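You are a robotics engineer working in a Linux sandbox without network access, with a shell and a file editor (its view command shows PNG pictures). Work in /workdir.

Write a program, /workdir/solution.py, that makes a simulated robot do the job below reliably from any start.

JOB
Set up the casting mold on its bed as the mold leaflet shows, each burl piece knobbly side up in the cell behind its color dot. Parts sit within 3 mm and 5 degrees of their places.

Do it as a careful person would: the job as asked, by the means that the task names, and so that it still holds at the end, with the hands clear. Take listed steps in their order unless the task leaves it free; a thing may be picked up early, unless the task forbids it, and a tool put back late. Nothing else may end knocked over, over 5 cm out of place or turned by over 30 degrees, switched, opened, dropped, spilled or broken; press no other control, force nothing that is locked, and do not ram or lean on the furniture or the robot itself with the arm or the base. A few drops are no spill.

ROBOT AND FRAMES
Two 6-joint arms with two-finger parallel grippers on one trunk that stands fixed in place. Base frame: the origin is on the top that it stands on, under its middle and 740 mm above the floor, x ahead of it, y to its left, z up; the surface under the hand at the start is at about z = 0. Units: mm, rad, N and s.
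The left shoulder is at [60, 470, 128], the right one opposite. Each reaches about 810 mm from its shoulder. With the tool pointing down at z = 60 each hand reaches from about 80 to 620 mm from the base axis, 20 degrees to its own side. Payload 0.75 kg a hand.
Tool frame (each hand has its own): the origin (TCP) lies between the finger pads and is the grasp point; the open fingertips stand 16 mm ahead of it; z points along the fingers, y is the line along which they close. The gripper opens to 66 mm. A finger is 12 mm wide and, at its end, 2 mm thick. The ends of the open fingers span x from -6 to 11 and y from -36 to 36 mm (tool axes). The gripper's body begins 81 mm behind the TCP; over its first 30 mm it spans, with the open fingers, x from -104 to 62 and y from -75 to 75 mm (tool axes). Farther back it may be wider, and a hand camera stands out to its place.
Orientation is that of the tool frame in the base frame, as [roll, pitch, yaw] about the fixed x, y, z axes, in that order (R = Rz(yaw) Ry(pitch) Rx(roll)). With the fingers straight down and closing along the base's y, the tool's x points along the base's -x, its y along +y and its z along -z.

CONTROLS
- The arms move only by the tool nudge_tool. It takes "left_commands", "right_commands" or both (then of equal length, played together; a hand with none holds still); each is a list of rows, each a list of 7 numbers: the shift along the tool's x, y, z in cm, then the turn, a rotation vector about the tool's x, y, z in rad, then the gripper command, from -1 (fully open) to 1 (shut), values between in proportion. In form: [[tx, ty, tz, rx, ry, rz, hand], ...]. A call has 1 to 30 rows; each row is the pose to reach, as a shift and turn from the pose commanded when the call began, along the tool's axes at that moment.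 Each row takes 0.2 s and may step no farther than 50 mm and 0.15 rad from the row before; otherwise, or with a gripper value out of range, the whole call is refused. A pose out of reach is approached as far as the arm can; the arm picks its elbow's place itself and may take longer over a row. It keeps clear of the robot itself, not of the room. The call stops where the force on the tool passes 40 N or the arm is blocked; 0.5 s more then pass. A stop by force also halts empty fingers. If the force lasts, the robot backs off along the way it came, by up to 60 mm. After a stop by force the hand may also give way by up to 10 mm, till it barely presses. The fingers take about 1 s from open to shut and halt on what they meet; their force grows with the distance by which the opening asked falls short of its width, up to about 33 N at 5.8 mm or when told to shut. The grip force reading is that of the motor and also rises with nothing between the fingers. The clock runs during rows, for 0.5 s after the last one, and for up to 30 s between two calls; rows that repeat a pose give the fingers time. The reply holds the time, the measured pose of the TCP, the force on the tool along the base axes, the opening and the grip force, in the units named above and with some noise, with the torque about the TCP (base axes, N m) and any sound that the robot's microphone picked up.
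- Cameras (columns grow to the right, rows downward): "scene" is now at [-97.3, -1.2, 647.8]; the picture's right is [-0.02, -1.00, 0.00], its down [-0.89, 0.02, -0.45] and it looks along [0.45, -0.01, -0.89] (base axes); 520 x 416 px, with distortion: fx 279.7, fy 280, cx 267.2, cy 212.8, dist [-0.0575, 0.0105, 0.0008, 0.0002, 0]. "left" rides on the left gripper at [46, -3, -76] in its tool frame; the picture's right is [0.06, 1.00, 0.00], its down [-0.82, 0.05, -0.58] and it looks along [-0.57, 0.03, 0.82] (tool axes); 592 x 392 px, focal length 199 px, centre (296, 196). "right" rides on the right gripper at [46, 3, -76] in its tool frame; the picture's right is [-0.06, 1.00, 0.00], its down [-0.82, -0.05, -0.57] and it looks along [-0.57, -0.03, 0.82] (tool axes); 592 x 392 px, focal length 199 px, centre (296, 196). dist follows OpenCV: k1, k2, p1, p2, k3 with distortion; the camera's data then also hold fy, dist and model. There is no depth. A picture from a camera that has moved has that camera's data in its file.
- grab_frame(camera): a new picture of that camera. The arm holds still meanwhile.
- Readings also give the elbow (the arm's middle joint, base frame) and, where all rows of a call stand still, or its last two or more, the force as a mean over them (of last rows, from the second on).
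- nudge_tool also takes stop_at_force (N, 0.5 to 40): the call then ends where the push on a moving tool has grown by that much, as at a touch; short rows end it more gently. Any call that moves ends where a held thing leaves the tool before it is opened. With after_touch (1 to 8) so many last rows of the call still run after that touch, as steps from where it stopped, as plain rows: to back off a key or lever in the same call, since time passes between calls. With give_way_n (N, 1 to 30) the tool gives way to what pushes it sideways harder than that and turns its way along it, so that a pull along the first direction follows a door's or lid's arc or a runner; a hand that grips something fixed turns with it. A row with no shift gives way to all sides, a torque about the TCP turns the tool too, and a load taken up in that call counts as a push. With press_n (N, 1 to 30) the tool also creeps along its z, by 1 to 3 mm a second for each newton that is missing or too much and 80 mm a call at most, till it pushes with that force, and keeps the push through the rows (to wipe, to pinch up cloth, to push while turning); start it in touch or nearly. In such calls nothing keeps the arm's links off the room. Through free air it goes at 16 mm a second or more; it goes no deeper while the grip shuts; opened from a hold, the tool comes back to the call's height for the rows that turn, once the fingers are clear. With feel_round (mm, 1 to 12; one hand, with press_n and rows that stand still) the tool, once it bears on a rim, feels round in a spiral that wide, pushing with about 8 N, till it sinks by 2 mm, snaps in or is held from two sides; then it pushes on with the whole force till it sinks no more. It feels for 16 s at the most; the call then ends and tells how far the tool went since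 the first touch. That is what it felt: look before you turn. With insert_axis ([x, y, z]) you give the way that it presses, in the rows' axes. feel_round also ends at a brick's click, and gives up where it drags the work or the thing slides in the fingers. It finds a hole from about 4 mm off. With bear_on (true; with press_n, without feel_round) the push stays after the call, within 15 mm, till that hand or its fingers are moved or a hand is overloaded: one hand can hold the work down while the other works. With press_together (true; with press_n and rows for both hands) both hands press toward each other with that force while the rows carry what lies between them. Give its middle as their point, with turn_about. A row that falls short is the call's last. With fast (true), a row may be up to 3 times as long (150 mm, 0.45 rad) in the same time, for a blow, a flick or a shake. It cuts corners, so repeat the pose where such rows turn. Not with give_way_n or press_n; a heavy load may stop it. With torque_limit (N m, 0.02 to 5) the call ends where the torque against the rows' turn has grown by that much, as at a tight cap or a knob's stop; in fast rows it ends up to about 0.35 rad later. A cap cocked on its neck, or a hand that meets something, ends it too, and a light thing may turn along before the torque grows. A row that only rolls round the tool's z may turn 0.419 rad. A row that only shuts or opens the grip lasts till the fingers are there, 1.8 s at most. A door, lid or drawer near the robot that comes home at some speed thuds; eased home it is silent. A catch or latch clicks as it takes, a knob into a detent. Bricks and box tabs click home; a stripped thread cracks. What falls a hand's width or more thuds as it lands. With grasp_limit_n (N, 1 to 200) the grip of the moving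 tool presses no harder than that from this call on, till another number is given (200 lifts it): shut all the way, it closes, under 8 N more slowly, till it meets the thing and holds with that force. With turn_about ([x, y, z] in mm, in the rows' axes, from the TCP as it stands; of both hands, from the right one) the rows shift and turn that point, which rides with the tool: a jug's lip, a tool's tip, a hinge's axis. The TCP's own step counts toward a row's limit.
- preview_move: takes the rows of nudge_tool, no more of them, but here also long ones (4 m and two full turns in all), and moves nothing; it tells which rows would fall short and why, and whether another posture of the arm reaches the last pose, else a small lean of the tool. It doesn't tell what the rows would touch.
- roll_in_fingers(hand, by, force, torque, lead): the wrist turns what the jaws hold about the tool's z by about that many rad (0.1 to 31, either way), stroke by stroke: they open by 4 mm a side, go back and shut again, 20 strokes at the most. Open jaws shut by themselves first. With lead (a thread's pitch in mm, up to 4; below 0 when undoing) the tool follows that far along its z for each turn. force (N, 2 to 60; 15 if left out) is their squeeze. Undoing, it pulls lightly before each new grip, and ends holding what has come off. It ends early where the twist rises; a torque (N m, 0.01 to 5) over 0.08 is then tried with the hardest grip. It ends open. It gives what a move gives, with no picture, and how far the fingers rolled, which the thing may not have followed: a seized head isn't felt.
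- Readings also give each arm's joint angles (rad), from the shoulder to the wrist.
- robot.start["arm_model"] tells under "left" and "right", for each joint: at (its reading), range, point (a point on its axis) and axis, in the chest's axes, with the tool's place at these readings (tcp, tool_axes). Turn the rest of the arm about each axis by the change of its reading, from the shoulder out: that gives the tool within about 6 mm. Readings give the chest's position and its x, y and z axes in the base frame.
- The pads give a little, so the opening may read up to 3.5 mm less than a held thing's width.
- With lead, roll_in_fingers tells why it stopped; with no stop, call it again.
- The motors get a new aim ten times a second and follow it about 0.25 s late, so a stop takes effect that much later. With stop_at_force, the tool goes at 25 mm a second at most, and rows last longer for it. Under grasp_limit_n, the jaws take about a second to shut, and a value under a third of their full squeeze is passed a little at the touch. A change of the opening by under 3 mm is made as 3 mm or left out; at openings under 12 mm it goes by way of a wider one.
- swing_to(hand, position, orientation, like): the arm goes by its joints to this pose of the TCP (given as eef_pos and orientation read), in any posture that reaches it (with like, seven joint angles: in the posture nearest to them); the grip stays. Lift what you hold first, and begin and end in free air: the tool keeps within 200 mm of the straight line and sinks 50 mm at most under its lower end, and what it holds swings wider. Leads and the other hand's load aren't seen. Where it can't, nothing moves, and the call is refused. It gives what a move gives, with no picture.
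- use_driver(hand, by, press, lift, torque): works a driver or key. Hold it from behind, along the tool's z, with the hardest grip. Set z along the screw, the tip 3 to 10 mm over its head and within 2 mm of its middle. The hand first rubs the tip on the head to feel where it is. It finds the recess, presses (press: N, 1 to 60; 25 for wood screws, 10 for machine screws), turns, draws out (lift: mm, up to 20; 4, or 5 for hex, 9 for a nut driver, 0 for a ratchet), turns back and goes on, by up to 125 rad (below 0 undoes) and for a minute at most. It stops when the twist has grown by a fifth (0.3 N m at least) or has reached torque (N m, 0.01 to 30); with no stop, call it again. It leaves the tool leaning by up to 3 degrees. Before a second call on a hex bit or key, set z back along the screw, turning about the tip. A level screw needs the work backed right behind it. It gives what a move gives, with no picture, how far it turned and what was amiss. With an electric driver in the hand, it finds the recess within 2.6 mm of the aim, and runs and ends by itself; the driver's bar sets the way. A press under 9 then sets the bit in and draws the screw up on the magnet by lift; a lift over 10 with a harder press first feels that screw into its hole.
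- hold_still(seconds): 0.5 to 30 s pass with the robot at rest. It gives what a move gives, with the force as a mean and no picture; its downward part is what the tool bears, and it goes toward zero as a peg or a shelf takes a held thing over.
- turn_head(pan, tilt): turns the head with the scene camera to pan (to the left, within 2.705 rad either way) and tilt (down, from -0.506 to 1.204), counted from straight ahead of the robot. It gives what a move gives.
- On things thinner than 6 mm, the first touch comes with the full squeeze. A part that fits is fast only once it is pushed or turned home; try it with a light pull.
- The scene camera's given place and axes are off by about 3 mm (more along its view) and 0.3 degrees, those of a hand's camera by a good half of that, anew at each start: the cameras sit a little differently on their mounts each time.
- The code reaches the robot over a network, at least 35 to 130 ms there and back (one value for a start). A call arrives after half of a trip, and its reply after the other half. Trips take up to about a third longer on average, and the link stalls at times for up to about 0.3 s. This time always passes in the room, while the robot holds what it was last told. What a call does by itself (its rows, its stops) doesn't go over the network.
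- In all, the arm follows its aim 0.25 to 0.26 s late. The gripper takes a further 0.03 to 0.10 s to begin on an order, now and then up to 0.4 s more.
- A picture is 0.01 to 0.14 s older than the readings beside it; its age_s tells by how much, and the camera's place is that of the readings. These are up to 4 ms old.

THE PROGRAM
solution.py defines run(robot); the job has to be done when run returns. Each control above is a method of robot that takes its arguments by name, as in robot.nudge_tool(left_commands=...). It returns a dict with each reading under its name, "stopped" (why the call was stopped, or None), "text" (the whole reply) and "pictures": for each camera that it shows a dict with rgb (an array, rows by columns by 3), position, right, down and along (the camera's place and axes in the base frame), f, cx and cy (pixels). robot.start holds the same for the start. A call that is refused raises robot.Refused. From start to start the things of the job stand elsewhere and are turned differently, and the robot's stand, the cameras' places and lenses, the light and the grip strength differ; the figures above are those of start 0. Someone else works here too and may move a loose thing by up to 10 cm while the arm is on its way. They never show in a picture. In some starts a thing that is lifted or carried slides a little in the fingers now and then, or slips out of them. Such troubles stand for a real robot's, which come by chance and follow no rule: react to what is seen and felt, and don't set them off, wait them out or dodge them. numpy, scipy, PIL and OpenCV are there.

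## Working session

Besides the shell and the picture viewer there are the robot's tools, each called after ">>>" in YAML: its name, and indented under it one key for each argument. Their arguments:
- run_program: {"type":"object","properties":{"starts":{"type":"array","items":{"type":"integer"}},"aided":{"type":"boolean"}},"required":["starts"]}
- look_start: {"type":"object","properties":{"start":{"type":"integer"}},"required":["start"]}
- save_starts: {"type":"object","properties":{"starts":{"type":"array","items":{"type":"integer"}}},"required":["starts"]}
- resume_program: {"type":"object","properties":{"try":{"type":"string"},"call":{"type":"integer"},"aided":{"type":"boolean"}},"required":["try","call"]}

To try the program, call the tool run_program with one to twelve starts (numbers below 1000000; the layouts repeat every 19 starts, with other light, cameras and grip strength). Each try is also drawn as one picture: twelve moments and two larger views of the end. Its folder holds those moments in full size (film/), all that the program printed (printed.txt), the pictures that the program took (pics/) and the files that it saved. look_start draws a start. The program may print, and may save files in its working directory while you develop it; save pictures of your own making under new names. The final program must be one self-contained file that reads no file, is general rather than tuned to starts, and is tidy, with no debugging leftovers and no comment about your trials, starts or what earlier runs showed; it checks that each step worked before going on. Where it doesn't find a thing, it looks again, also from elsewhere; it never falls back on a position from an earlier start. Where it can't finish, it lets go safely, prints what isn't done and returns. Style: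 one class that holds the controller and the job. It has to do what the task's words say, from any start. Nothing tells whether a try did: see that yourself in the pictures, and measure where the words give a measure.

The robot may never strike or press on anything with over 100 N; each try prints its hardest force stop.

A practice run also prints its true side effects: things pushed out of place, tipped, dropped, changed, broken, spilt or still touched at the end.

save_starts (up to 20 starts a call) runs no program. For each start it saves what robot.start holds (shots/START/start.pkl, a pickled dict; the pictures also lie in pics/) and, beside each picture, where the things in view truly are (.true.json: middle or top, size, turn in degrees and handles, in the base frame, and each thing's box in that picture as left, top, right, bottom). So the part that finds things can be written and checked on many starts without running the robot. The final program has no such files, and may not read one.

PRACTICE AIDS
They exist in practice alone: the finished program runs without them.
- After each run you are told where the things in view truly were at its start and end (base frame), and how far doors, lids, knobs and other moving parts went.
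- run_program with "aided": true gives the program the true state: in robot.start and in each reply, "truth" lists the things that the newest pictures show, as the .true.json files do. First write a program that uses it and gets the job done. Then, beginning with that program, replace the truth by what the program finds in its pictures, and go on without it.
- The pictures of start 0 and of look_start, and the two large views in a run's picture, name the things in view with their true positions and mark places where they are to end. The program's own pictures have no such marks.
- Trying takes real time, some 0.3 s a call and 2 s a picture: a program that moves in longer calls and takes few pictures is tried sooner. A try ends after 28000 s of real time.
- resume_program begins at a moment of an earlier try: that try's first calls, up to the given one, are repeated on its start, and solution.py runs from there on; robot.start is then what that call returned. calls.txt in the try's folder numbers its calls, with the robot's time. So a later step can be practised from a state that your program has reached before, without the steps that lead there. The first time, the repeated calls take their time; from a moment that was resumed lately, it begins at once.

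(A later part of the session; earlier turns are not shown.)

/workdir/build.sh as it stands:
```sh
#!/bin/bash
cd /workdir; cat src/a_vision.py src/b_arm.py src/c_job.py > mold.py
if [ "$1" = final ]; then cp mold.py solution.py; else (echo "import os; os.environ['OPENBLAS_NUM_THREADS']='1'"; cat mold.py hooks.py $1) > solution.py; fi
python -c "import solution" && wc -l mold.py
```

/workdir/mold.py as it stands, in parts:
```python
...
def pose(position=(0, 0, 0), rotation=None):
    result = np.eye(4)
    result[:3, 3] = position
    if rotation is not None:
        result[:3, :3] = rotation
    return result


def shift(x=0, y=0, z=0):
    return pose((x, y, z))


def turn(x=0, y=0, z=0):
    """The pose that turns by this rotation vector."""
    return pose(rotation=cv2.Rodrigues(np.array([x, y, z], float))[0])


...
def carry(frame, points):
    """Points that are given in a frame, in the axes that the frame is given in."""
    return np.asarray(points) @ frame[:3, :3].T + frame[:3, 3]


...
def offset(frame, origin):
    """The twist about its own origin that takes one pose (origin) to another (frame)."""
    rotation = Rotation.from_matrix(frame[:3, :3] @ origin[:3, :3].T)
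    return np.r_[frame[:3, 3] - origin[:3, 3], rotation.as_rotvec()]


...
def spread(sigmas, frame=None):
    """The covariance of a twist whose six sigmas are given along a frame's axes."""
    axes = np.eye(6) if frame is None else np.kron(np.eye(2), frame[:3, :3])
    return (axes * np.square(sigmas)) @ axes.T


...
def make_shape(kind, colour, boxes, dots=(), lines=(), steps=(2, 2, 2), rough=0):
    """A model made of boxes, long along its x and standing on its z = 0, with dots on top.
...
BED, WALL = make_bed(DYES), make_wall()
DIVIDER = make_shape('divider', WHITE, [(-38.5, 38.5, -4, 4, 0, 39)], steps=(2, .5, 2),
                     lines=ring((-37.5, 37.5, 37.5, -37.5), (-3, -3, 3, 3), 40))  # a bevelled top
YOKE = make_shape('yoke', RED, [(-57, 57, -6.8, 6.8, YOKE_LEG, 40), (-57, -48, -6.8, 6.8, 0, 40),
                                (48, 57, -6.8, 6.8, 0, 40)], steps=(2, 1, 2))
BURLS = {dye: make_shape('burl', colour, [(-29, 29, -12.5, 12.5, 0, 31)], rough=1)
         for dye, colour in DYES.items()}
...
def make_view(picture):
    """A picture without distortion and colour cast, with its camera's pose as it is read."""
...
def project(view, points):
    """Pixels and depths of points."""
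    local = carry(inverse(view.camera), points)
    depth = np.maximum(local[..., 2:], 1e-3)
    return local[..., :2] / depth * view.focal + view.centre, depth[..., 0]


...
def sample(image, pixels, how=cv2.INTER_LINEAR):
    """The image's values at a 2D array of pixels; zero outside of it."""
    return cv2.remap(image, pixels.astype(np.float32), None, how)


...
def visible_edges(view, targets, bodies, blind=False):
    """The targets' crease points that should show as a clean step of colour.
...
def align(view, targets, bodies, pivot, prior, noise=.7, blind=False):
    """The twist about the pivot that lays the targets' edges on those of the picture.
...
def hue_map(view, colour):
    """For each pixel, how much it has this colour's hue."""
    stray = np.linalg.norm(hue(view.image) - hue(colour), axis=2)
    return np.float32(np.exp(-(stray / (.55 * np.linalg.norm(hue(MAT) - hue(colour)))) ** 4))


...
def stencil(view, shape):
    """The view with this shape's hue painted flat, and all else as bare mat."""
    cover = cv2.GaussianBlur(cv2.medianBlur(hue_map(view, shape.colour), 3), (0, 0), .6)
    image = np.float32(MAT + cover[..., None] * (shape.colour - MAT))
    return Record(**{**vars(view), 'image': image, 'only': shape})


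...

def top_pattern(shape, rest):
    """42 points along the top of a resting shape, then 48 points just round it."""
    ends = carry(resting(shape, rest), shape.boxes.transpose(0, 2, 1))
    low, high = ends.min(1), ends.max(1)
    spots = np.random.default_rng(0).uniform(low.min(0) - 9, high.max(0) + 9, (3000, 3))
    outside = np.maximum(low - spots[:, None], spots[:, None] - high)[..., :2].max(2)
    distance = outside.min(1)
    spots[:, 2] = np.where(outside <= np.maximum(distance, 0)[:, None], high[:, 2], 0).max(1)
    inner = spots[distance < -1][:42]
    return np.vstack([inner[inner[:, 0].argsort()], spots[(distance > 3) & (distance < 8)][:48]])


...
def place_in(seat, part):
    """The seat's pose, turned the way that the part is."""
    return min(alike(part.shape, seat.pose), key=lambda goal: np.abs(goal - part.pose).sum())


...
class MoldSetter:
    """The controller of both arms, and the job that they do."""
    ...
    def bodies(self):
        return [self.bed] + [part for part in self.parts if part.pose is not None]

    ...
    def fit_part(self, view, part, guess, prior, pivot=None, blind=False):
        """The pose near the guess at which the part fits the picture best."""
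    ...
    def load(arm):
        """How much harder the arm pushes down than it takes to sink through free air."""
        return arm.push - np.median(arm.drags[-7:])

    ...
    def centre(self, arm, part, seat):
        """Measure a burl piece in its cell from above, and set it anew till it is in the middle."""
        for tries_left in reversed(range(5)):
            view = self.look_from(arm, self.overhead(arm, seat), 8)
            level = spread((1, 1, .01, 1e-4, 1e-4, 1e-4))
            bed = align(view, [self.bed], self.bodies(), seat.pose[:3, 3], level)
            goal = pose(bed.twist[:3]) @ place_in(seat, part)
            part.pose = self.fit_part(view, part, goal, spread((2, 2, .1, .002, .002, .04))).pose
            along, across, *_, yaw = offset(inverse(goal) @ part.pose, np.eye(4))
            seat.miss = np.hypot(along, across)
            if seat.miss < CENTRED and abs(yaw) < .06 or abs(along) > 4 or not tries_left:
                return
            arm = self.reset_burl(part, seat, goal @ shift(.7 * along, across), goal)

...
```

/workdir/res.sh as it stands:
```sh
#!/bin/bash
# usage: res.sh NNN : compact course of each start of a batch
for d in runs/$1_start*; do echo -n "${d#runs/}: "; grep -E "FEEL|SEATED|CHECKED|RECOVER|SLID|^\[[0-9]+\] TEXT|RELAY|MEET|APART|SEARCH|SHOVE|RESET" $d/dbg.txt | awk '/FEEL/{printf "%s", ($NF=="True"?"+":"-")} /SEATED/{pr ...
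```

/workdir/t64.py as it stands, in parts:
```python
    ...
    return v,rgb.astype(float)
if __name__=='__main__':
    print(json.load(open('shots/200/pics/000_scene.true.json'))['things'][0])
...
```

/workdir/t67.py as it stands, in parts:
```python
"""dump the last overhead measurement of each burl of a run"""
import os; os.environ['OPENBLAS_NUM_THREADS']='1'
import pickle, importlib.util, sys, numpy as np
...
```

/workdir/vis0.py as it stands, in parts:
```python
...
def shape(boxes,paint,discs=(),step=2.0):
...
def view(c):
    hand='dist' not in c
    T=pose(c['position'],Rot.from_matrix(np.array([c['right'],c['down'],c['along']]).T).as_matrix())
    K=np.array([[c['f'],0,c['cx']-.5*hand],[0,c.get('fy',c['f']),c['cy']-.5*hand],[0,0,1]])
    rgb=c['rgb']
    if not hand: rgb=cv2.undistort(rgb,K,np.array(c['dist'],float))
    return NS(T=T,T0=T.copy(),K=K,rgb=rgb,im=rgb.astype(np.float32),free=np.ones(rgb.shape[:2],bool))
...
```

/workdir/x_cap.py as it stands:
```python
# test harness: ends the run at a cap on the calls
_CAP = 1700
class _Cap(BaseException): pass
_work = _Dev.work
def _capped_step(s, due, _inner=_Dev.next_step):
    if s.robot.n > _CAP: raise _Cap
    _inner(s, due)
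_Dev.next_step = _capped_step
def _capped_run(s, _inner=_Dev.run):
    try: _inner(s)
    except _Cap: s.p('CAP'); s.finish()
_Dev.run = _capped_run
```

```bash
cd /workdir && cat > t68.py <<'EOF'
import os; os.environ['OPENBLAS_NUM_THREADS']='1'
import pickle, numpy as np, cv2, mold as M
from mold import *
np.set_printoptions(precision=2, suppress=True, linewidth=200)
T={118:[(0,-2,-1),(1,1,-2),(0,2,0)],124:[(-1,0,-2),(1,-1,-2),(0,-1,0)],125:[(-1,-2,0),(1,-1,1),(-1,0,2)],
126:[(-1,-1,0),(0,2,1),(0,0,0)],127:[(0,1,-1),(0,1,0),(-1,0,2)],128:[(-2,1,-1),(0,-1,0),(-2,0,-4)],
129:[(-2,1,3),(-1,1,0),(0,-1,0)],130:[(0,-1,2),(0,-1,-1),(1,0,-2)],131:[(0,0,0),(0,2,0),(0,-1,0)],
132:[(-1,1,1),(0,0,0),(0,2,1)],133:[(1,0,-2),(2,0,-2),(-2,1,1)],134:[(1,1,-1),(-1,0,2),(0,1,0)]}
SH=[WALL]*2+[DIVIDER]*4+list(BURLS.values())+[YOKE]*2
def restore(c):
    job=MoldSetter.__new__(MoldSetter); job.bed=Record(shape=BED,pose=c['bed'])
    job.parts=[Record(shape=s,pose=p,seat=q) for s,p,q in zip(SH,c['poses'],c['seated'])]
    v=make_view(c['picture']); v.camera=c['camera'].copy(); v.clear=np.float32(c['clear'])
    return job,v
def cases():
    for s in T:
        for c in pickle.load(open(f'tmp/burl_053_start{s}.pkl','rb')):
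            if c['what']=='centre': yield s,c,np.array(T[s]['bop'.index(c['name'][0])],float)
def estimate(c):
    job,v=restore(c); part=job.parts[c['index']]
    level = spread((1, 1, .01, 1e-4, 1e-4, 1e-4))
    bed = align(v, [job.bed], job.bodies(), c['seat'][:3, 3], level)
    goal = pose(bed.twist[:3]) @ place_in(Record(pose=c['seat']), part)
    fit = job.fit_part(v, part, goal, spread((2, 2, .1, .002, .002, .04)))
    e=offset(fit.pose,goal)
    return job,v,part,fit,bed,np.array([e[0],e[1],e[5]*57.3])
if __name__=='__main__':
    R=[];ims=[]
    for s,c,t in cases():
        job,v,part,fit,bed,e=estimate(c)
        cam=v.camera[:3,3]-c['seat'][:3,3]
        print(s,c['name'][:3],e,t,'res',t-e,'%d/%d'%(fit.matched,fit.expected),'bed',bed.twist[:2],'cam',cam.round(),'right',v.camera[:2,0])
        R.append(t-e)
        u=project(v,carry(fit.pose,part.shape.middle)[None])[0][0]
        k=4;im=cv2.warpAffine(v.image[...,::-1].clip(0,255).astype(np.uint8),np.array([[k,0,170-k*u[0]],[0,k,170-k*u[1]]]),(340,340),flags=cv2.INTER_CUBIC)
        part.pose=fit.pose
        for p in visible_edges(stencil(v,part.shape),[part],job.bodies()).pixels: cv2.circle(im,tuple(((p-u)*k+170).round().astype(int)),1,(0,0,255),-1)
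        cv2.putText(im,f'{s} {(t-e).round(1)}',(3,14),0,.5,(0,255,255),1); ims.append(im)
    R=np.array(R);print('mean',R.mean(0),'rms',np.sqrt((R**2).mean(0)))
    for k in range(3): print(k,R[k::3].mean(0),R[k::3].std(0))
    cv2.imwrite('tmp/burls.png',np.vstack([np.hstack(ims[i:i+6]) for i in range(0,18,6)]))
EOF
python t68.py
```

```text
118 blu [ 0.44 -1.57 -1.45] [ 0. -2. -1.] res [-0.44 -0.43  0.45] 70/81 bed [ 0.01 -0.5 ] cam [  0.  -3. 169.] right [ 0.67 -0.74]
118 ora [-0.38  1.26 -0.77] [ 1.  1. -2.] res [ 1.38 -0.26 -1.23] 55/80 bed [ 0.17 -0.82] cam [  1.  -1. 167.] right [-0.66 -0.75]
118 pur [0.54 1.32 0.69] [0. 2. 0.] res [-0.54  0.68 -0.69] 69/81 bed [-0.04 -0.58] cam [  0.  -3. 168.] right [-0.04 -1.  ]
124 blu [-0.67 -0.26 -1.03] [-1.  0. -2.] res [-0.33  0.26 -0.97] 68/81 bed [0.1  0.51] cam [ -2.   2. 170.] right [ 0.66 -0.75]
124 ora [ 0.34  0.11 -1.19] [ 1. -1. -2.] res [ 0.66 -1.11 -0.81] 49/80 bed [0.05 0.1 ] cam [  1.   2. 169.] right [-0.07 -1.  ]
124 pur [-0.92  0.3  -0.88] [ 0. -1.  0.] res [ 0.92 -1.3   0.88] 49/80 bed [-0.01  0.22] cam [ -2.   0. 166.] right [ 1.   -0.07]
125 blu [-0.76 -1.25 -0.5 ] [-1. -2.  0.] res [-0.24 -0.75  0.5 ] 65/80 bed [-0.16  0.2 ] cam [ -1.  -1. 169.] right [-0.06 -1.  ]
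125 ora [-0.31  0.21  0.78] [ 1. -1.  1.] res [ 1.31 -1.21  0.22] 49/81 bed [-0.01  0.11] cam [  1.   1. 165.] right [-0.74 -0.67]
125 pur [-1.04  0.28  0.73] [-1.  0.  2.] res [ 0.04 -0.28  1.27] 49/80 bed [-0.04 -0.03] cam [ -0.   2. 167.] right [-1.    0.06]
126 blu [-0.3  -1.17 -0.15] [-1. -1.  0.] res [-0.7   0.17  0.15] 62/81 bed [0.08 0.01] cam [ -2.  -3. 169.] right [ 0.67 -0.74]
126 ora [-0.35  0.62  0.76] [0. 2. 1.] res [0.35 1.38 0.24] 58/80 bed [-0.03 -0.1 ] cam [ -0.  -2. 168.] right [ 1.   -0.06]
126 pur [ 0.36 -0.11  0.61] [0. 0. 0.] res [-0.36  0.11 -0.61] 58/81 bed [0.01 0.02] cam [ -2.   2. 165.] right [-0.74 -0.67]
127 blu [-0.47  0.56 -0.56] [ 0.  1. -1.] res [ 0.47  0.44 -0.44] 65/80 bed [0.01 0.  ] cam [ -0.   1. 166.] right [-1.   -0.06]
127 ora [-1.28  0.25  0.85] [0. 1. 0.] res [ 1.28  0.75 -0.85] 51/80 bed [ 0.01 -0.04] cam [  0.   2. 165.] right [-1.   -0.06]
127 pur [-0.83  0.    1.63] [-1.  0.  2.] res [-0.17 -0.    0.37] 60/81 bed [-0.01 -0.16] cam [ -1.  -2. 170.] right [ 0.67 -0.74]
128 blu [-1.31  0.55 -0.85] [-2.  1. -1.] res [-0.69  0.45 -0.15] 67/81 bed [-0.01  0.05] cam [ -1.  -1. 170.] right [ 0.66 -0.75]
128 ora [-1.16  0.1  -0.48] [ 0. -1.  0.] res [ 1.16 -1.1   0.48] 46/80 bed [-0.02  0.21] cam [ -0.  -0. 166.] right [ 1.   -0.07]
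128 pur [-1.25  0.19 -2.31] [-2.  0. -4.] res [-0.75 -0.19 -1.69] 58/80 bed [-0.05  0.03] cam [  0.  -1. 167.] right [-0.75 -0.66]
129 blu [-1.52  0.72  2.19] [-2.  1.  3.] res [-0.48  0.28  0.81] 63/80 bed [0.02 0.11] cam [  0.   0. 166.] right [-1.   -0.06]
129 ora [-0.13  0.6   0.33] [-1.  1.  0.] res [-0.87  0.4  -0.33] 50/80 bed [ 0.14 -0.24] cam [  1.  -0. 166.] right [ 0.06 -1.  ]
129 pur [-0.23 -0.63  0.06] [ 0. -1.  0.] res [ 0.23 -0.37 -0.06] 64/81 bed [ 0.01 -0.26] cam [ -2.  -1. 169.] right [ 0.67 -0.74]
130 blu [ 0.21 -1.51  2.13] [ 0. -1.  2.] res [-0.21  0.51 -0.13] 72/80 bed [0.05 0.23] cam [  1.   2. 167.] right [-1.   -0.06]
130 ora [-0.22 -0.85 -2.  ] [ 0. -1. -1.] res [ 0.22 -0.15  1.  ] 64/81 bed [-0.01  0.02] cam [ -2.   2. 167.] right [ 0.06 -1.  ]
130 pur [ 0.42 -0.4  -0.9 ] [ 1.  0. -2.] res [ 0.58  0.4  -1.1 ] 63/81 bed [ 0.04 -0.06] cam [ -2.  -3. 167.] right [ 0.67 -0.74]
131 blu [ 1.13  0.49 -0.67] [0. 0. 0.] res [-1.13 -0.49  0.67] 49/80 bed [-0.04  0.02] cam [ -2.  -2. 167.] right [ 1.   -0.05]
131 ora [-0.78  1.22  0.32] [0. 2. 0.] res [ 0.78  0.78 -0.32] 57/80 bed [-0.09  0.07] cam [  1.  -1. 165.] right [ 1.   -0.06]
131 pur [-0.32 -1.57 -0.46] [ 0. -1.  0.] res [0.32 0.57 0.46] 50/81 bed [-0.08  0.01] cam [  1.   2. 165.] right [-1.    0.06]
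132 blu [-0.92  0.66  0.33] [-1.  1.  1.] res [-0.08  0.34  0.67] 55/81 bed [0.11 0.57] cam [ -1.   0. 168.] right [ 0.75 -0.67]
132 ora [0.36 0.29 0.32] [0. 0. 0.] res [-0.36 -0.29 -0.32] 62/82 bed [0.01 0.19] cam [ -3.   1. 168.] right [ 0.05 -1.  ]
132 pur [-0.16  1.2   0.3 ] [0. 2. 1.] res [0.16 0.8  0.7 ] 62/81 bed [0.   0.18] cam [  0.   1. 169.] right [ 0.66 -0.75]
133 blu [-0.48 -0.43 -1.37] [ 1.  0. -2.] res [ 1.48  0.43 -0.63] 56/80 bed [-0.    0.04] cam [  0.  -1. 168.] right [-1.   -0.05]
133 ora [ 0.71 -0.51 -0.47] [ 2.  0. -2.] res [ 1.29  0.51 -1.53] 55/81 bed [0.04 0.11] cam [  0.  -1. 171.] right [ 0.67 -0.74]
133 pur [-1.21  0.37  1.81] [-2.  1.  1.] res [-0.79  0.63 -0.81] 53/80 bed [ 0.03 -0.38] cam [  0.  -1. 167.] right [-0.67 -0.74]
134 blu [0.31 1.32 0.88] [ 1.  1. -1.] res [ 0.69 -0.32 -1.88] 75/81 bed [0.07 0.06] cam [ -3.   0. 171.] right [ 0.67 -0.74]
134 ora [-1.67  0.21  3.34] [-1.  0.  2.] res [ 0.67 -0.21 -1.34] 67/81 bed [-0.05 -0.18] cam [ -3.  -1. 168.] right [ 0.67 -0.74]
134 pur [ 0.65  0.84 -0.18] [0. 1. 0.] res [-0.65  0.16  0.18] 69/80 bed [0.13 0.12] cam [ -1.  -1. 167.] right [-0.06 -1.  ]
mean [ 0.14  0.04 -0.19] rms [0.75 0.62 0.83]
0 [-0.14  0.07 -0.08] [0.68 0.42 0.77]
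1 [ 0.65 -0.04 -0.4 ] [0.69 0.8  0.75]
2 [-0.08  0.1  -0.09] [0.53 0.57 0.85]
```

View /workdir/tmp/burls.png

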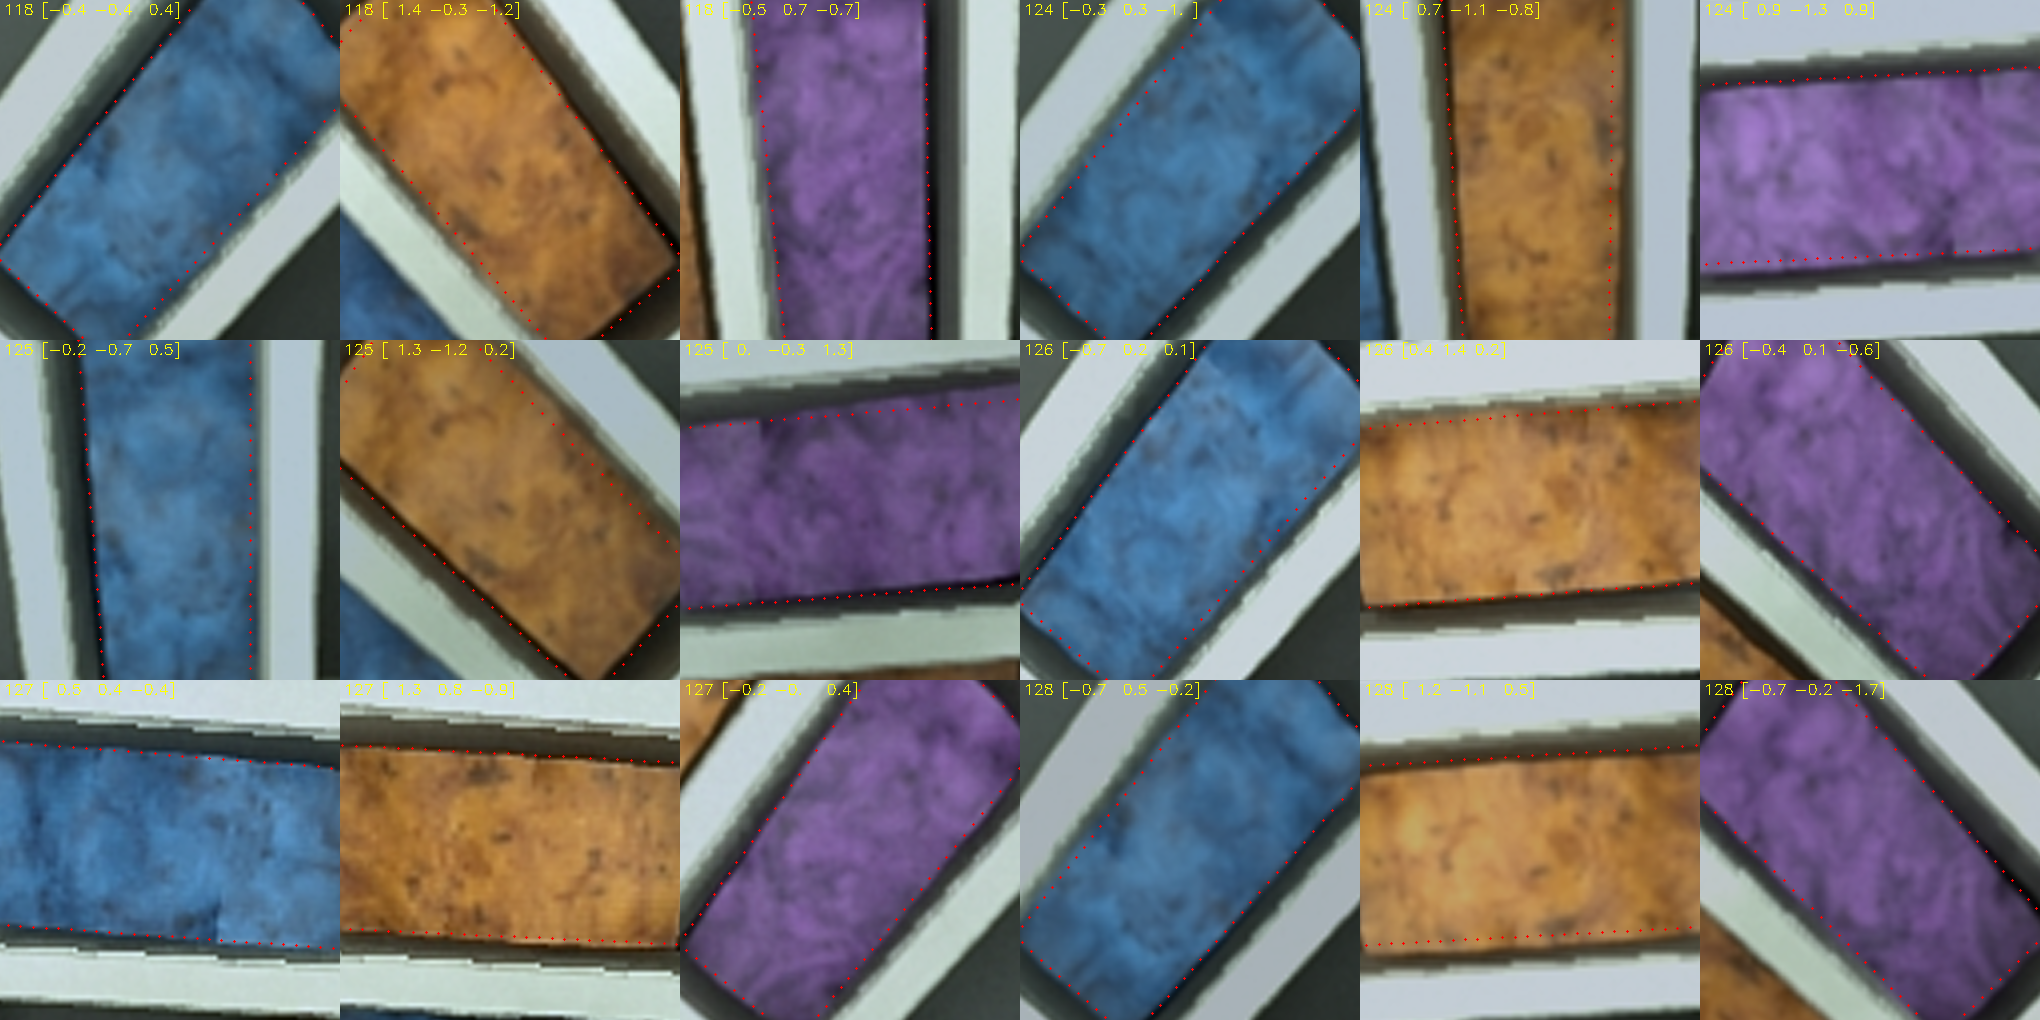

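```bash
cd /workdir && cat > t69.py <<'EOF'
from t68 import *
C=[]
for s,c,t in cases():
    job,v,part,fit,bed,e=estimate(c)
    goal = pose(bed.twist[:3]) @ place_in(Record(pose=c['seat']), part)
    C.append((s,c,t,job,v,part,goal,e))
def report(name,E):
    R=np.array([c[2] for c in C])-np.array(E); print(name,'mean',R.mean(0),'rms',np.sqrt((R**2).mean(0)),'max',np.abs(R).max(0))
report('now',[c[7] for c in C])
def out(p,goal):
    e=offset(p,goal); return [e[0],e[1],e[5]*57.3]
for L,W in ((29,13),(29.5,13),(29.5,13.3),(30,13.5),(29,13.5)):
    E=[]
    for s,c,t,job,v,part,goal,e in C:
        old=part.shape; part.shape=make_shape('burl',old.colour,[(-L,L,-W,W,0,31)],rough=1)
        E.append(out(job.fit_part(v,part,goal,spread((2,2,.1,.002,.002,.04))).pose,goal)); part.shape=old
    report(f'box {L} {W}',E)
for rough in (2,3):
    E=[]
    for s,c,t,job,v,part,goal,e in C:
        old=part.shape; part.shape=make_shape('burl',old.colour,[(-29,29,-12.5,12.5,0,31)],rough=rough)
        E.append(out(job.fit_part(v,part,goal,spread((2,2,.1,.002,.002,.04))).pose,goal)); part.shape=old
    report(f'rough {rough}',E)
g=np.stack(np.meshgrid(np.arange(-36,36.1,.25),np.arange(-17,17.1,.25)),-1)
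for thr in (0,.3,.4,.5,.6):
    E=[];F=[];S=[];ims=[]
    for s,c,t,job,v,part,goal,e in C:
        px=project(v,carry(goal,np.dstack([g,np.full(g.shape[:2],31)])))[0]
        h=sample(hue_map(v,part.shape.colour),px); b=sample(v.image,px).max(2)
        m=np.uint8((h>.5)&(b>thr*np.median(b[h>.5])))
        m=cv2.morphologyEx(m,cv2.MORPH_OPEN,np.ones((9,9)))
        pts=np.float32(g[m>0]); (x,y),(w,hh),a=cv2.minAreaRect(pts)
        E.append(out(goal@shift(x,y)@turn(z=np.radians((a+45)%90-45)),goal)); S.append((max(w,hh),min(w,hh)))
        mo=cv2.moments(cv2.convexHull(pts))
        F.append(out(goal@shift(mo['m10']/mo['m00'],mo['m01']/mo['m00'])@turn(z=.5*np.arctan2(2*mo['mu11'],mo['mu20']-mo['mu02'])),goal))
        im=sample(v.image,px)[...,::-1].clip(0,255).astype(np.uint8).copy(); cv2.drawContours(im,cv2.findContours(m,cv2.RETR_LIST,cv2.CHAIN_APPROX_NONE)[0],-1,(0,255,255),1); ims.append(im)
    report(f'rect {thr}',E); report(f'hull {thr}',F); print('   size',np.mean(S,0),np.std(S,0))
    if thr==.4: cv2.imwrite('tmp/burls.png',np.vstack([np.hstack(ims[i:i+6]) for i in range(0,36,6)]))
EOF
python t69.py
```

```text
now mean [ 0.14  0.04 -0.19] rms [0.75 0.62 0.83] max [1.48 1.38 1.88]
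box 29 13 mean [ 0.1   0.16 -0.25] rms [0.72 0.52 0.74] max [1.47 1.62 1.96]
box 29.5 13 mean [ 0.15  0.17 -0.31] rms [0.43 0.52 0.76] max [1.03 1.61 1.96]
box 29.5 13.3 mean [ 0.15  0.18 -0.27] rms [0.42 0.52 0.7 ] max [0.88 1.63 1.89]
box 30 13.5 mean [ 0.21  0.2  -0.27] rms [0.44 0.54 0.77] max [1.18 1.73 2.05]
box 29 13.5 mean [ 0.19  0.2  -0.11] rms [0.71 0.54 0.77] max [1.34 1.71 1.78]
rough 2 mean [ 0.13  0.12 -0.25] rms [0.56 0.53 0.78] max [1.19 1.53 1.96]
rough 3 mean [ 0.11  0.15 -0.25] rms [0.51 0.51 0.81] max [1.16 1.55 2.15]
rect 0 mean [ 0.2   0.21 -0.25] rms [0.6  0.55 1.05] max [1.5  1.7  2.79]
hull 0 mean [ 0.16  0.15 -0.15] rms [0.59 0.49 0.95] max [1.38 1.49 3.03]
   size [59.49 26.82] [1.25 0.4 ]
rect 0.3 mean [ 0.04  0.18 -0.28] rms [0.47 0.52 0.99] max [1.15 1.59 2.47]
hull 0.3 mean [ 0.01  0.14 -0.14] rms [0.56 0.46 0.87] max [1.13 1.41 2.56]
   size [59.   26.72] [1.01 0.48]
rect 0.4 mean [ 0.04  0.14 -0.16] rms [0.43 0.45 0.84] max [1.02 1.36 2.35]
hull 0.4 mean [-0.02  0.11 -0.12] rms [0.53 0.41 0.83] max [1.02 1.25 2.66]
   size [58.59 26.42] [0.85 0.47]
rect 0.5 mean [ 0.02  0.1  -0.09] rms [0.4  0.43 0.59] max [1.   1.34 1.58]
hull 0.5 mean [-0.05  0.09 -0.15] rms [0.51 0.39 0.75] max [1.06 1.2  2.58]
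   size [58.28 26.11] [0.79 0.45]
rect 0.6 mean [-0.    0.11 -0.07] rms [0.39 0.42 0.59] max [0.89 1.21 1.74]
hull 0.6 mean [-0.08  0.09 -0.15] rms [0.54 0.39 0.75] max [1.09 1.17 2.51]
   size [58.05 25.83] [0.73 0.35]
```

View /workdir/tmp/burls.png

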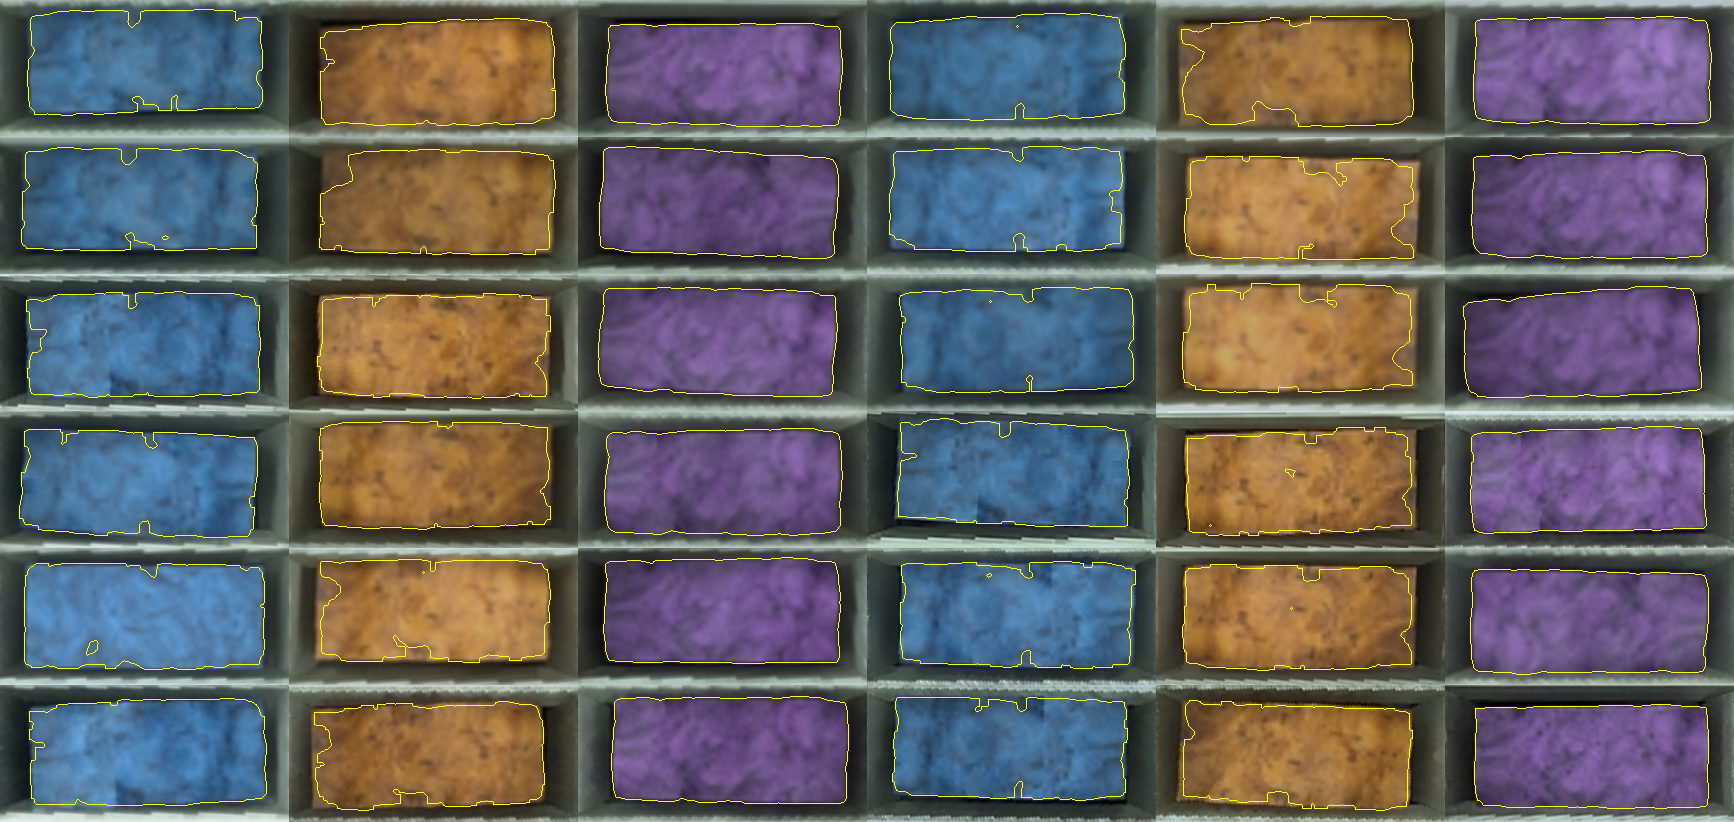

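```bash
cd /workdir && cp -r src keep/src_053 && python - <<'EOF'
p='src/a_vision.py'; s=open(p).read()
new='''def by_outline(view, burl):
    """A burl piece's pose, bettered by the outline of its lit top as seen from straight above."""
    spots = np.mgrid[-33:33:.25, -16:16:.25].T
    on_top = np.dstack([spots, np.full(spots.shape[:2], burl.shape.size[2])])
    pixels = project(view, carry(burl.pose, on_top))[0]
    light = sample(view.image, pixels).max(2)
    lit = (sample(hue_map(view, burl.shape.colour), pixels) > .5) & (light > .55 * np.median(light))
    lit = cv2.morphologyEx(np.uint8(lit), cv2.MORPH_OPEN, np.ones((9, 9)))
    middle, size, angle = cv2.minAreaRect(np.float32(spots[lit > 0]))
    if np.abs(np.sort(size) - burl.shape.size[1::-1]).max() > 3:
        return burl.pose
    return burl.pose @ shift(*middle) @ turn(z=np.radians((angle + 45) % 90 - 45))


def top_pattern('''
s=s.replace('def top_pattern(',new,1); open(p,'w').write(s)
p='src/c_job.py'; s=open(p).read()
a='''            part.pose = self.fit_part(view, part, goal, spread((2, 2, .1, .002, .002, .04))).pose
            along,'''
assert a in s
s=s.replace(a,'''            part.pose = self.fit_part(view, part, goal, spread((2, 2, .1, .002, .002, .04))).pose
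            part.pose = by_outline(view, part)
            along,''')
a='abs(yaw) < .06 or'; assert a in s; s=s.replace(a,'abs(yaw) < .05 or')
open(p,'w').write(s)
EOF
./build.sh x_cap.py && cat > t70.py <<'EOF'
from t68 import *
R=[];same=0
for s,c,t in cases():
    job,v,part,fit,bed,e=estimate(c)
    goal = pose(bed.twist[:3]) @ place_in(Record(pose=c['seat']), part)
    part.pose=fit.pose; p=by_outline(v,part); same+= p is part.pose
    e=offset(p,goal); R.append(t-[e[0],e[1],e[5]*57.3])
R=np.array(R);print('mean',R.mean(0),'rms',np.sqrt((R**2).mean(0)),'max',np.abs(R).max(0),'fallback',same)
part.pose=shift(100,0)@part.pose; print(by_outline(v,part) is part.pose)
EOF
python t70.py; awk 'length>100' mold.py
```

```text
1936 mold.py
mean [ 0.01  0.15 -0.14] rms [0.41 0.4  0.72] max [1.03 1.26 1.88] fallback 0
True
```

```bash
cd /workdir && cat x_slip.py x_cap.py; ./build.sh x_slip.py
```

```text
# test harness: lets go of some parts just after lifting them, or on the way
_KINDS = {'wall': [1], 'divider': [1, 3], 'burl': [2], 'yoke': [1]}
_N = {}
_take = _Dev.take
def _slip_take(s, arm, part, grasp):
    fresh = stands(part.pose)
    made = _take(s, arm, part, grasp)
    k = part.shape.kind; _N[k] = _N.get(k, 0) + fresh
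    if fresh and _N[k] in _KINDS[k]:
        rng = np.random.default_rng(int(abs(arm.errors[0]) * 1e6) + s.robot.n)
        s.go(arm, shift(*rng.normal(size=2) * 5, -rng.uniform(0, 30)) @ arm.tool @ turn(x=rng.normal() * .1, y=rng.normal() * .1))
        arm.held = None; s.set_gap(arm, 66); s.robot.hold_still(seconds=1); part.pose = None
        raise Trouble('TEST DROP')
    return made
_Dev.take = _slip_take
# test harness: ends the run at a cap on the calls
_CAP = 1700
class _Cap(BaseException): pass
_work = _Dev.work
def _capped_step(s, due, _inner=_Dev.next_step):
    if s.robot.n > _CAP: raise _Cap
    _inner(s, due)
_Dev.next_step = _capped_step
def _capped_run(s, _inner=_Dev.run):
    try: _inner(s)
    except _Cap: s.p('CAP'); s.finish()
_Dev.run = _capped_run
1936 mold.py
```

```bash
cd /workdir
cat x_slip.py x_cap.py | sed 's/_CAP = 1700/_CAP = 2200/' > tmp/x_both.py && ./build.sh tmp/x_both.py
```

```text
1936 mold.py
```

>>> run_program:
  starts: [2,6,13]
  aided: true

```text
start 2: the program ran to its end; ended at 2100 s after 1341 calls; force stops 0; side effects: none; picture: runs/054_start2/film.png
truly, at the start (base frame, mm): slotted side wall middle [144.0, 266.0, 23.0], turned -154.0 degrees; red clamp yoke middle [313.0, 278.0, 20.0], turned -22.0 degrees; slotted side wall middle [143.0, 122.0, 23.0], turned 52.0 degrees; red clamp yoke middle [519.0, 361.0, 20.0], turned 98.0 degrees; white mold divider middle [249.0, -150.0, 25.0], turned -101.0 degrees; white mold divider middle [241.0, -193.0, 25.0], turned -101.0 degrees; white mold divider middle [232.0, -237.0, 25.0], turned -101.0 degrees; white mold divider middle [223.0, -280.0, 25.0], turned -101.0 degrees; blue burl piece middle [452.0, -198.0, 17.0], turned -103.0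 degrees; orange burl piece middle [349.0, -212.0, 17.0], turned 85.0 degrees; purple burl piece middle [346.0, -141.0, 17.0], turned -89.0 degrees; divider holder middle [236.0, -215.0, 8.0], turned -101.0 degrees; mold leaflet middle [589.0, 65.0, 133.0], turned -87.0 degrees
truly, at the end (base frame, mm): slotted side wall middle [269.0, 50.0, 31.0], turned -90.0 degrees; red clamp yoke middle [309.0, -24.0, 47.0], turned -90.0 degrees; slotted side wall middle [351.0, 50.0, 31.0], turned 90.0 degrees; red clamp yoke middle [310.0, 122.0, 47.0], turned 90.0 degrees; white mold divider middle [310.0, 68.0, 34.0], turned -90.0 degrees; white mold divider middle [310.0, 107.0, 34.0], turned -90.0 degrees; white mold divider middle [310.0, 31.0, 34.0], turned -90.0 degrees; white mold divider middle [310.0, -7.0, 34.0], turned 90.0 degrees; blue burl piece middle [308.0, 88.0, 31.0], turned -90.0 degrees; orange burl piece middle [310.0, 50.0, 31.0], turned 88.0 degrees; purple burl piece middle [309.0, 13.0, 31.0], turned -91.0 degrees; white oil strainer middle [303.0, 540.0, 21.0], turned -90.0 degrees; small steel washer middle [245.0, 605.0, 21.0], turned -90.0 degrees; red exhaust valve middle [303.0, 585.0, 17.0], turned -90.0 degrees; short green vane middle [303.0, 630.0, 20.0], turned 0.0 degrees; pump parts board middle [275.0, 645.0, 12.0], turned -90.0 degrees
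Trouble: TEST DROP
Trouble: TEST DROP
Trouble: TEST DROP
Trouble: TEST DROP
Trouble: TEST DROP
The mold is set up.
cpu 77 calls 1341

start 6: the program ran to its end; ended at 1820 s after 1137 calls; force stops 0; side effects: none; picture: runs/054_start6/film.png
truly, at the start (base frame, mm): slotted side wall middle [203.0, 266.0, 23.0], turned -125.0 degrees; red clamp yoke middle [127.0, 93.0, 20.0], turned 66.0 degrees; slotted side wall middle [368.0, 120.0, 23.0], turned -45.0 degrees; red clamp yoke middle [353.0, 382.0, 20.0], turned 131.0 degrees; white mold divider middle [115.0, -188.0, 25.0], turned -56.0 degrees; white mold divider middle [139.0, -225.0, 25.0], turned -56.0 degrees; white mold divider middle [164.0, -262.0, 25.0], turned -56.0 degrees; white mold divider middle [188.0, -298.0, 25.0], turned -56.0 degrees; blue burl piece middle [302.0, -227.0, 17.0], turned -147.0 degrees; orange burl piece middle [229.0, -429.0, 17.0], turned 156.0 degrees; purple burl piece middle [393.0, -88.0, 17.0], turned -58.0 degrees; mold leaflet middle [561.0, 62.0, 133.0], turned -89.0 degrees; divider holder middle [151.0, -243.0, 8.0], turned -56.0 degrees
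truly, at the end (base frame, mm): slotted side wall middle [219.0, -1.0, 31.0], turned -90.0 degrees; red clamp yoke middle [260.0, 73.0, 47.0], turned -90.0 degrees; slotted side wall middle [301.0, 0.0, 31.0], turned 90.0 degrees; red clamp yoke middle [259.0, -74.0, 47.0], turned 91.0 degrees; white mold divider middle [260.0, -19.0, 34.0], turned -90.0 degrees; white mold divider middle [260.0, 19.0, 34.0], turned 90.0 degrees; white mold divider middle [260.0, -57.0, 34.0], turned 90.0 degrees; white mold divider middle [260.0, 56.0, 34.0], turned 90.0 degrees; blue burl piece middle [259.0, 38.0, 31.0], turned -89.0 degrees; orange burl piece middle [259.0, 1.0, 31.0], turned 90.0 degrees; purple burl piece middle [259.0, -38.0, 31.0], turned -87.0 degrees; white oil strainer middle [253.0, 490.0, 21.0], turned -90.0 degrees; red exhaust valve middle [253.0, 535.0, 17.0], turned -90.0 degrees; small steel washer middle [195.0, 555.0, 21.0], turned -90.0 degrees; short green vane middle [253.0, 580.0, 20.0], turned 0.0 degrees; pump parts board middle [225.0, 595.0, 12.0], turned -90.0 degrees
Trouble: TEST DROP
Trouble: TEST DROP
Trouble: TEST DROP
Trouble: TEST DROP
Trouble: TEST DROP
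The mold is set up.
cpu 68 calls 1137

start 13: the program ran to its end; ended at 2151 s after 1286 calls; force stops 0; side effects: none; picture: runs/054_start13/film.png
truly, at the start (base frame, mm): slotted side wall middle [76.0, 167.0, 23.0], turned 113.0 degrees; red clamp yoke middle [486.0, 335.0, 20.0], turned -47.0 degrees; slotted side wall middle [287.0, 224.0, 23.0], turned -23.0 degrees; red clamp yoke middle [387.0, 104.0, 20.0], turned -18.0 degrees; white mold divider middle [92.0, -122.0, 25.0], turned -73.0 degrees; white mold divider middle [105.0, -164.0, 25.0], turned -73.0 degrees; white mold divider middle [118.0, -206.0, 25.0], turned -73.0 degrees; white mold divider middle [131.0, -248.0, 25.0], turned -73.0 degrees; blue burl piece middle [388.0, -176.0, 17.0], turned 152.0 degrees; orange burl piece middle [229.0, -305.0, 17.0], turned -21.0 degrees; purple burl piece middle [246.0, -152.0, 17.0], turned -97.0 degrees; mold leaflet middle [555.0, 48.0, 133.0], turned -89.0 degrees; divider holder middle [111.0, -185.0, 8.0], turned -73.0 degrees
truly, at the end (base frame, mm): slotted side wall middle [219.0, 50.0, 31.0], turned -90.0 degrees; red clamp yoke middle [260.0, -23.0, 47.0], turned 90.0 degrees; slotted side wall middle [301.0, 51.0, 31.0], turned 90.0 degrees; red clamp yoke middle [260.0, 123.0, 47.0], turned 91.0 degrees; white mold divider middle [260.0, -7.0, 34.0], turned -90.0 degrees; white mold divider middle [260.0, 107.0, 34.0], turned 90.0 degrees; white mold divider middle [260.0, 31.0, 34.0], turned -90.0 degrees; white mold divider middle [260.0, 69.0, 34.0], turned -90.0 degrees; blue burl piece middle [259.0, 90.0, 31.0], turned -90.0 degrees; orange burl piece middle [259.0, 50.0, 31.0], turned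 -89.0 degrees; purple burl piece middle [260.0, 12.0, 31.0], turned 92.0 degrees; white oil strainer middle [253.0, 540.0, 21.0], turned -90.0 degrees; red exhaust valve middle [253.0, 585.0, 17.0], turned -90.0 degrees; small steel washer middle [195.0, 605.0, 21.0], turned -90.0 degrees; short green vane middle [253.0, 630.0, 20.0], turned 0.0 degrees; flat middle plate middle [364.0, 575.0, 15.0], turned -90.0 degrees
Trouble: TEST DROP
Trouble: TEST DROP
Trouble: TEST DROP
Trouble: there is no way to move the divider
Trouble: the fingers missed the divider
Trouble: TEST DROP
Trouble: TEST DROP
The mold is set up.
cpu 84 calls 1286
```

```bash
cd /workdir && python - <<'EOF'
import pickle
for s in (2,6,13):
    start, log = pickle.load(open(f'runs/054_start{s}/log.pkl','rb'))
    last={}
    for name,kw,r in log:
        for t in r.get('truth') or []:
            if 'burl' in t['name']: last[t['name']]=(t['centre'],t['yaw'],t.get('tilt'))
    print(s,last)
EOF
grep -H "CENTRED\|RESET" runs/054_start*/dbg.txt | sed 's/runs.054_start//; s/.dbg.txt:/ /; s/ [0-9]*s\]/]/' | cut -c1-100; ./res.sh 054; cat burls.py | head -30
```

```text
2 {'blue burl piece': ([308.0, 88.0, 31.0], -90.0, 0), 'orange burl piece': ([310.0, 50.0, 31.0], 88.0, 0), 'purple burl piece': ([309.0, 13.0, 31.0], -91.0, 0)}
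6 {'blue burl piece': ([259.0, 38.0, 31.0], -89.0, 0), 'orange burl piece': ([259.0, 1.0, 31.0], 90.0, 0), 'purple burl piece': ([259.0, -38.0, 31.0], -87.0, 0)}
13 {'blue burl piece': ([259.0, 90.0, 31.0], -90.0, 0), 'orange burl piece': ([259.0, 50.0, 31.0], -89.0, 0), 'purple burl piece': ([260.0, 12.0, 31.0], 92.0, 0)}
13 [914] CENTRED blu 1.1 [-0.6  1.   0.3] true -1 2 0
13 [979] CENTRED ora 1.6 [-1.4 -0.7  0.5] true -1 0 1
13 [1035] CENTRED pur 0.7 [ 0.7 -0.   1.5] true 0 0 2
2 [985] CENTRED blu 1.3 [-1.3 -0.6 -0.4] true -2 0 0
2 [1043] CENTRED ora 0.9 [ 0.9 -0.3 -2.5] true 0 0 -2
2 [1098] CENTRED pur 1.2 [-0.9  0.8 -0.9] true -1 1 -1
6 [749] CENTRED blu 1.3 [-1.3 -0.2  0.4] true -1 0 1
6 [830] CENTRED ora 1.1 [0.4 1.  0.1] true -1 1 0
6 [895] CENTRED pur 1.3 [-1.1 -0.8  2.9] true -1 0 3
054_start13: R[61] +nw +fw R[230] +d4 R[342] meet down ~+d1 shove R[489] +d3 R[593] meet down ~+d2 down R[795] meet down bb ob pb R[1057] meet down +ly +ry 
054_start2: R[58] +nw meet down +fw R[280] +d4 R[390] ~+d3 shove down +d1 down meet down +d2 down R[865] meet down bb ob pb R[1121] meet down ~+ry +ly 
054_start6: R[60] +nw +fw R[238] +d4 R[345] down ~~+d3 +d2 meet down +d1 bb R[768] ob pb R[917] meet down ~+ry +ly 
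"""burls.py RUN... : error at release (part frame: length, cross, z, yaw), wall pushes, and measured landing"""
import sys,glob,re,numpy as np
rows=[]
for pat in sys.argv[1:]:
  for f in sorted(glob.glob(f'runs/{pat}*/dbg.txt')):
    L=open(f).read().split('\n'); rel=None
    for i,l in enumerate(L):
        if 'WALLS' in l:
            c=[x for x in L[i-4:i] if 'creep' in x][-1]; rel=[float(x) for x in c.split('->')[1].split()[:6]]; w=re.findall(r'\[\s*(-?[\d.]+)\s+-?[\d.]+\s*\]',l)
        if 'SEATED' in l and 'burl' in l and rel:
            e=[float(x) for x in l[l.rfind('[')+1:l.rfind(']')].split()]
            print(f[5:16],l.split()[3][0],'rel %5.1f %5.1f z%5.1f yaw%5.1f'%(rel[0],rel[1],rel[2],rel[5]),'| land %5.1f %5.1f yaw%5.1f'%(e[0],e[1],e[5]),'| walls',*w); rows.append(rel+e); rel=None
r=np.array(rows); print('rms release',r[:,[0,1]].std(0),'land',np.sqrt((r[:,[6,7]]**2).mean(0)),'corr',np.corrcoef(r[:,0],r[:,6])[0,1],np.corrcoef(r[:,1],r[:,7])[0,1])
```

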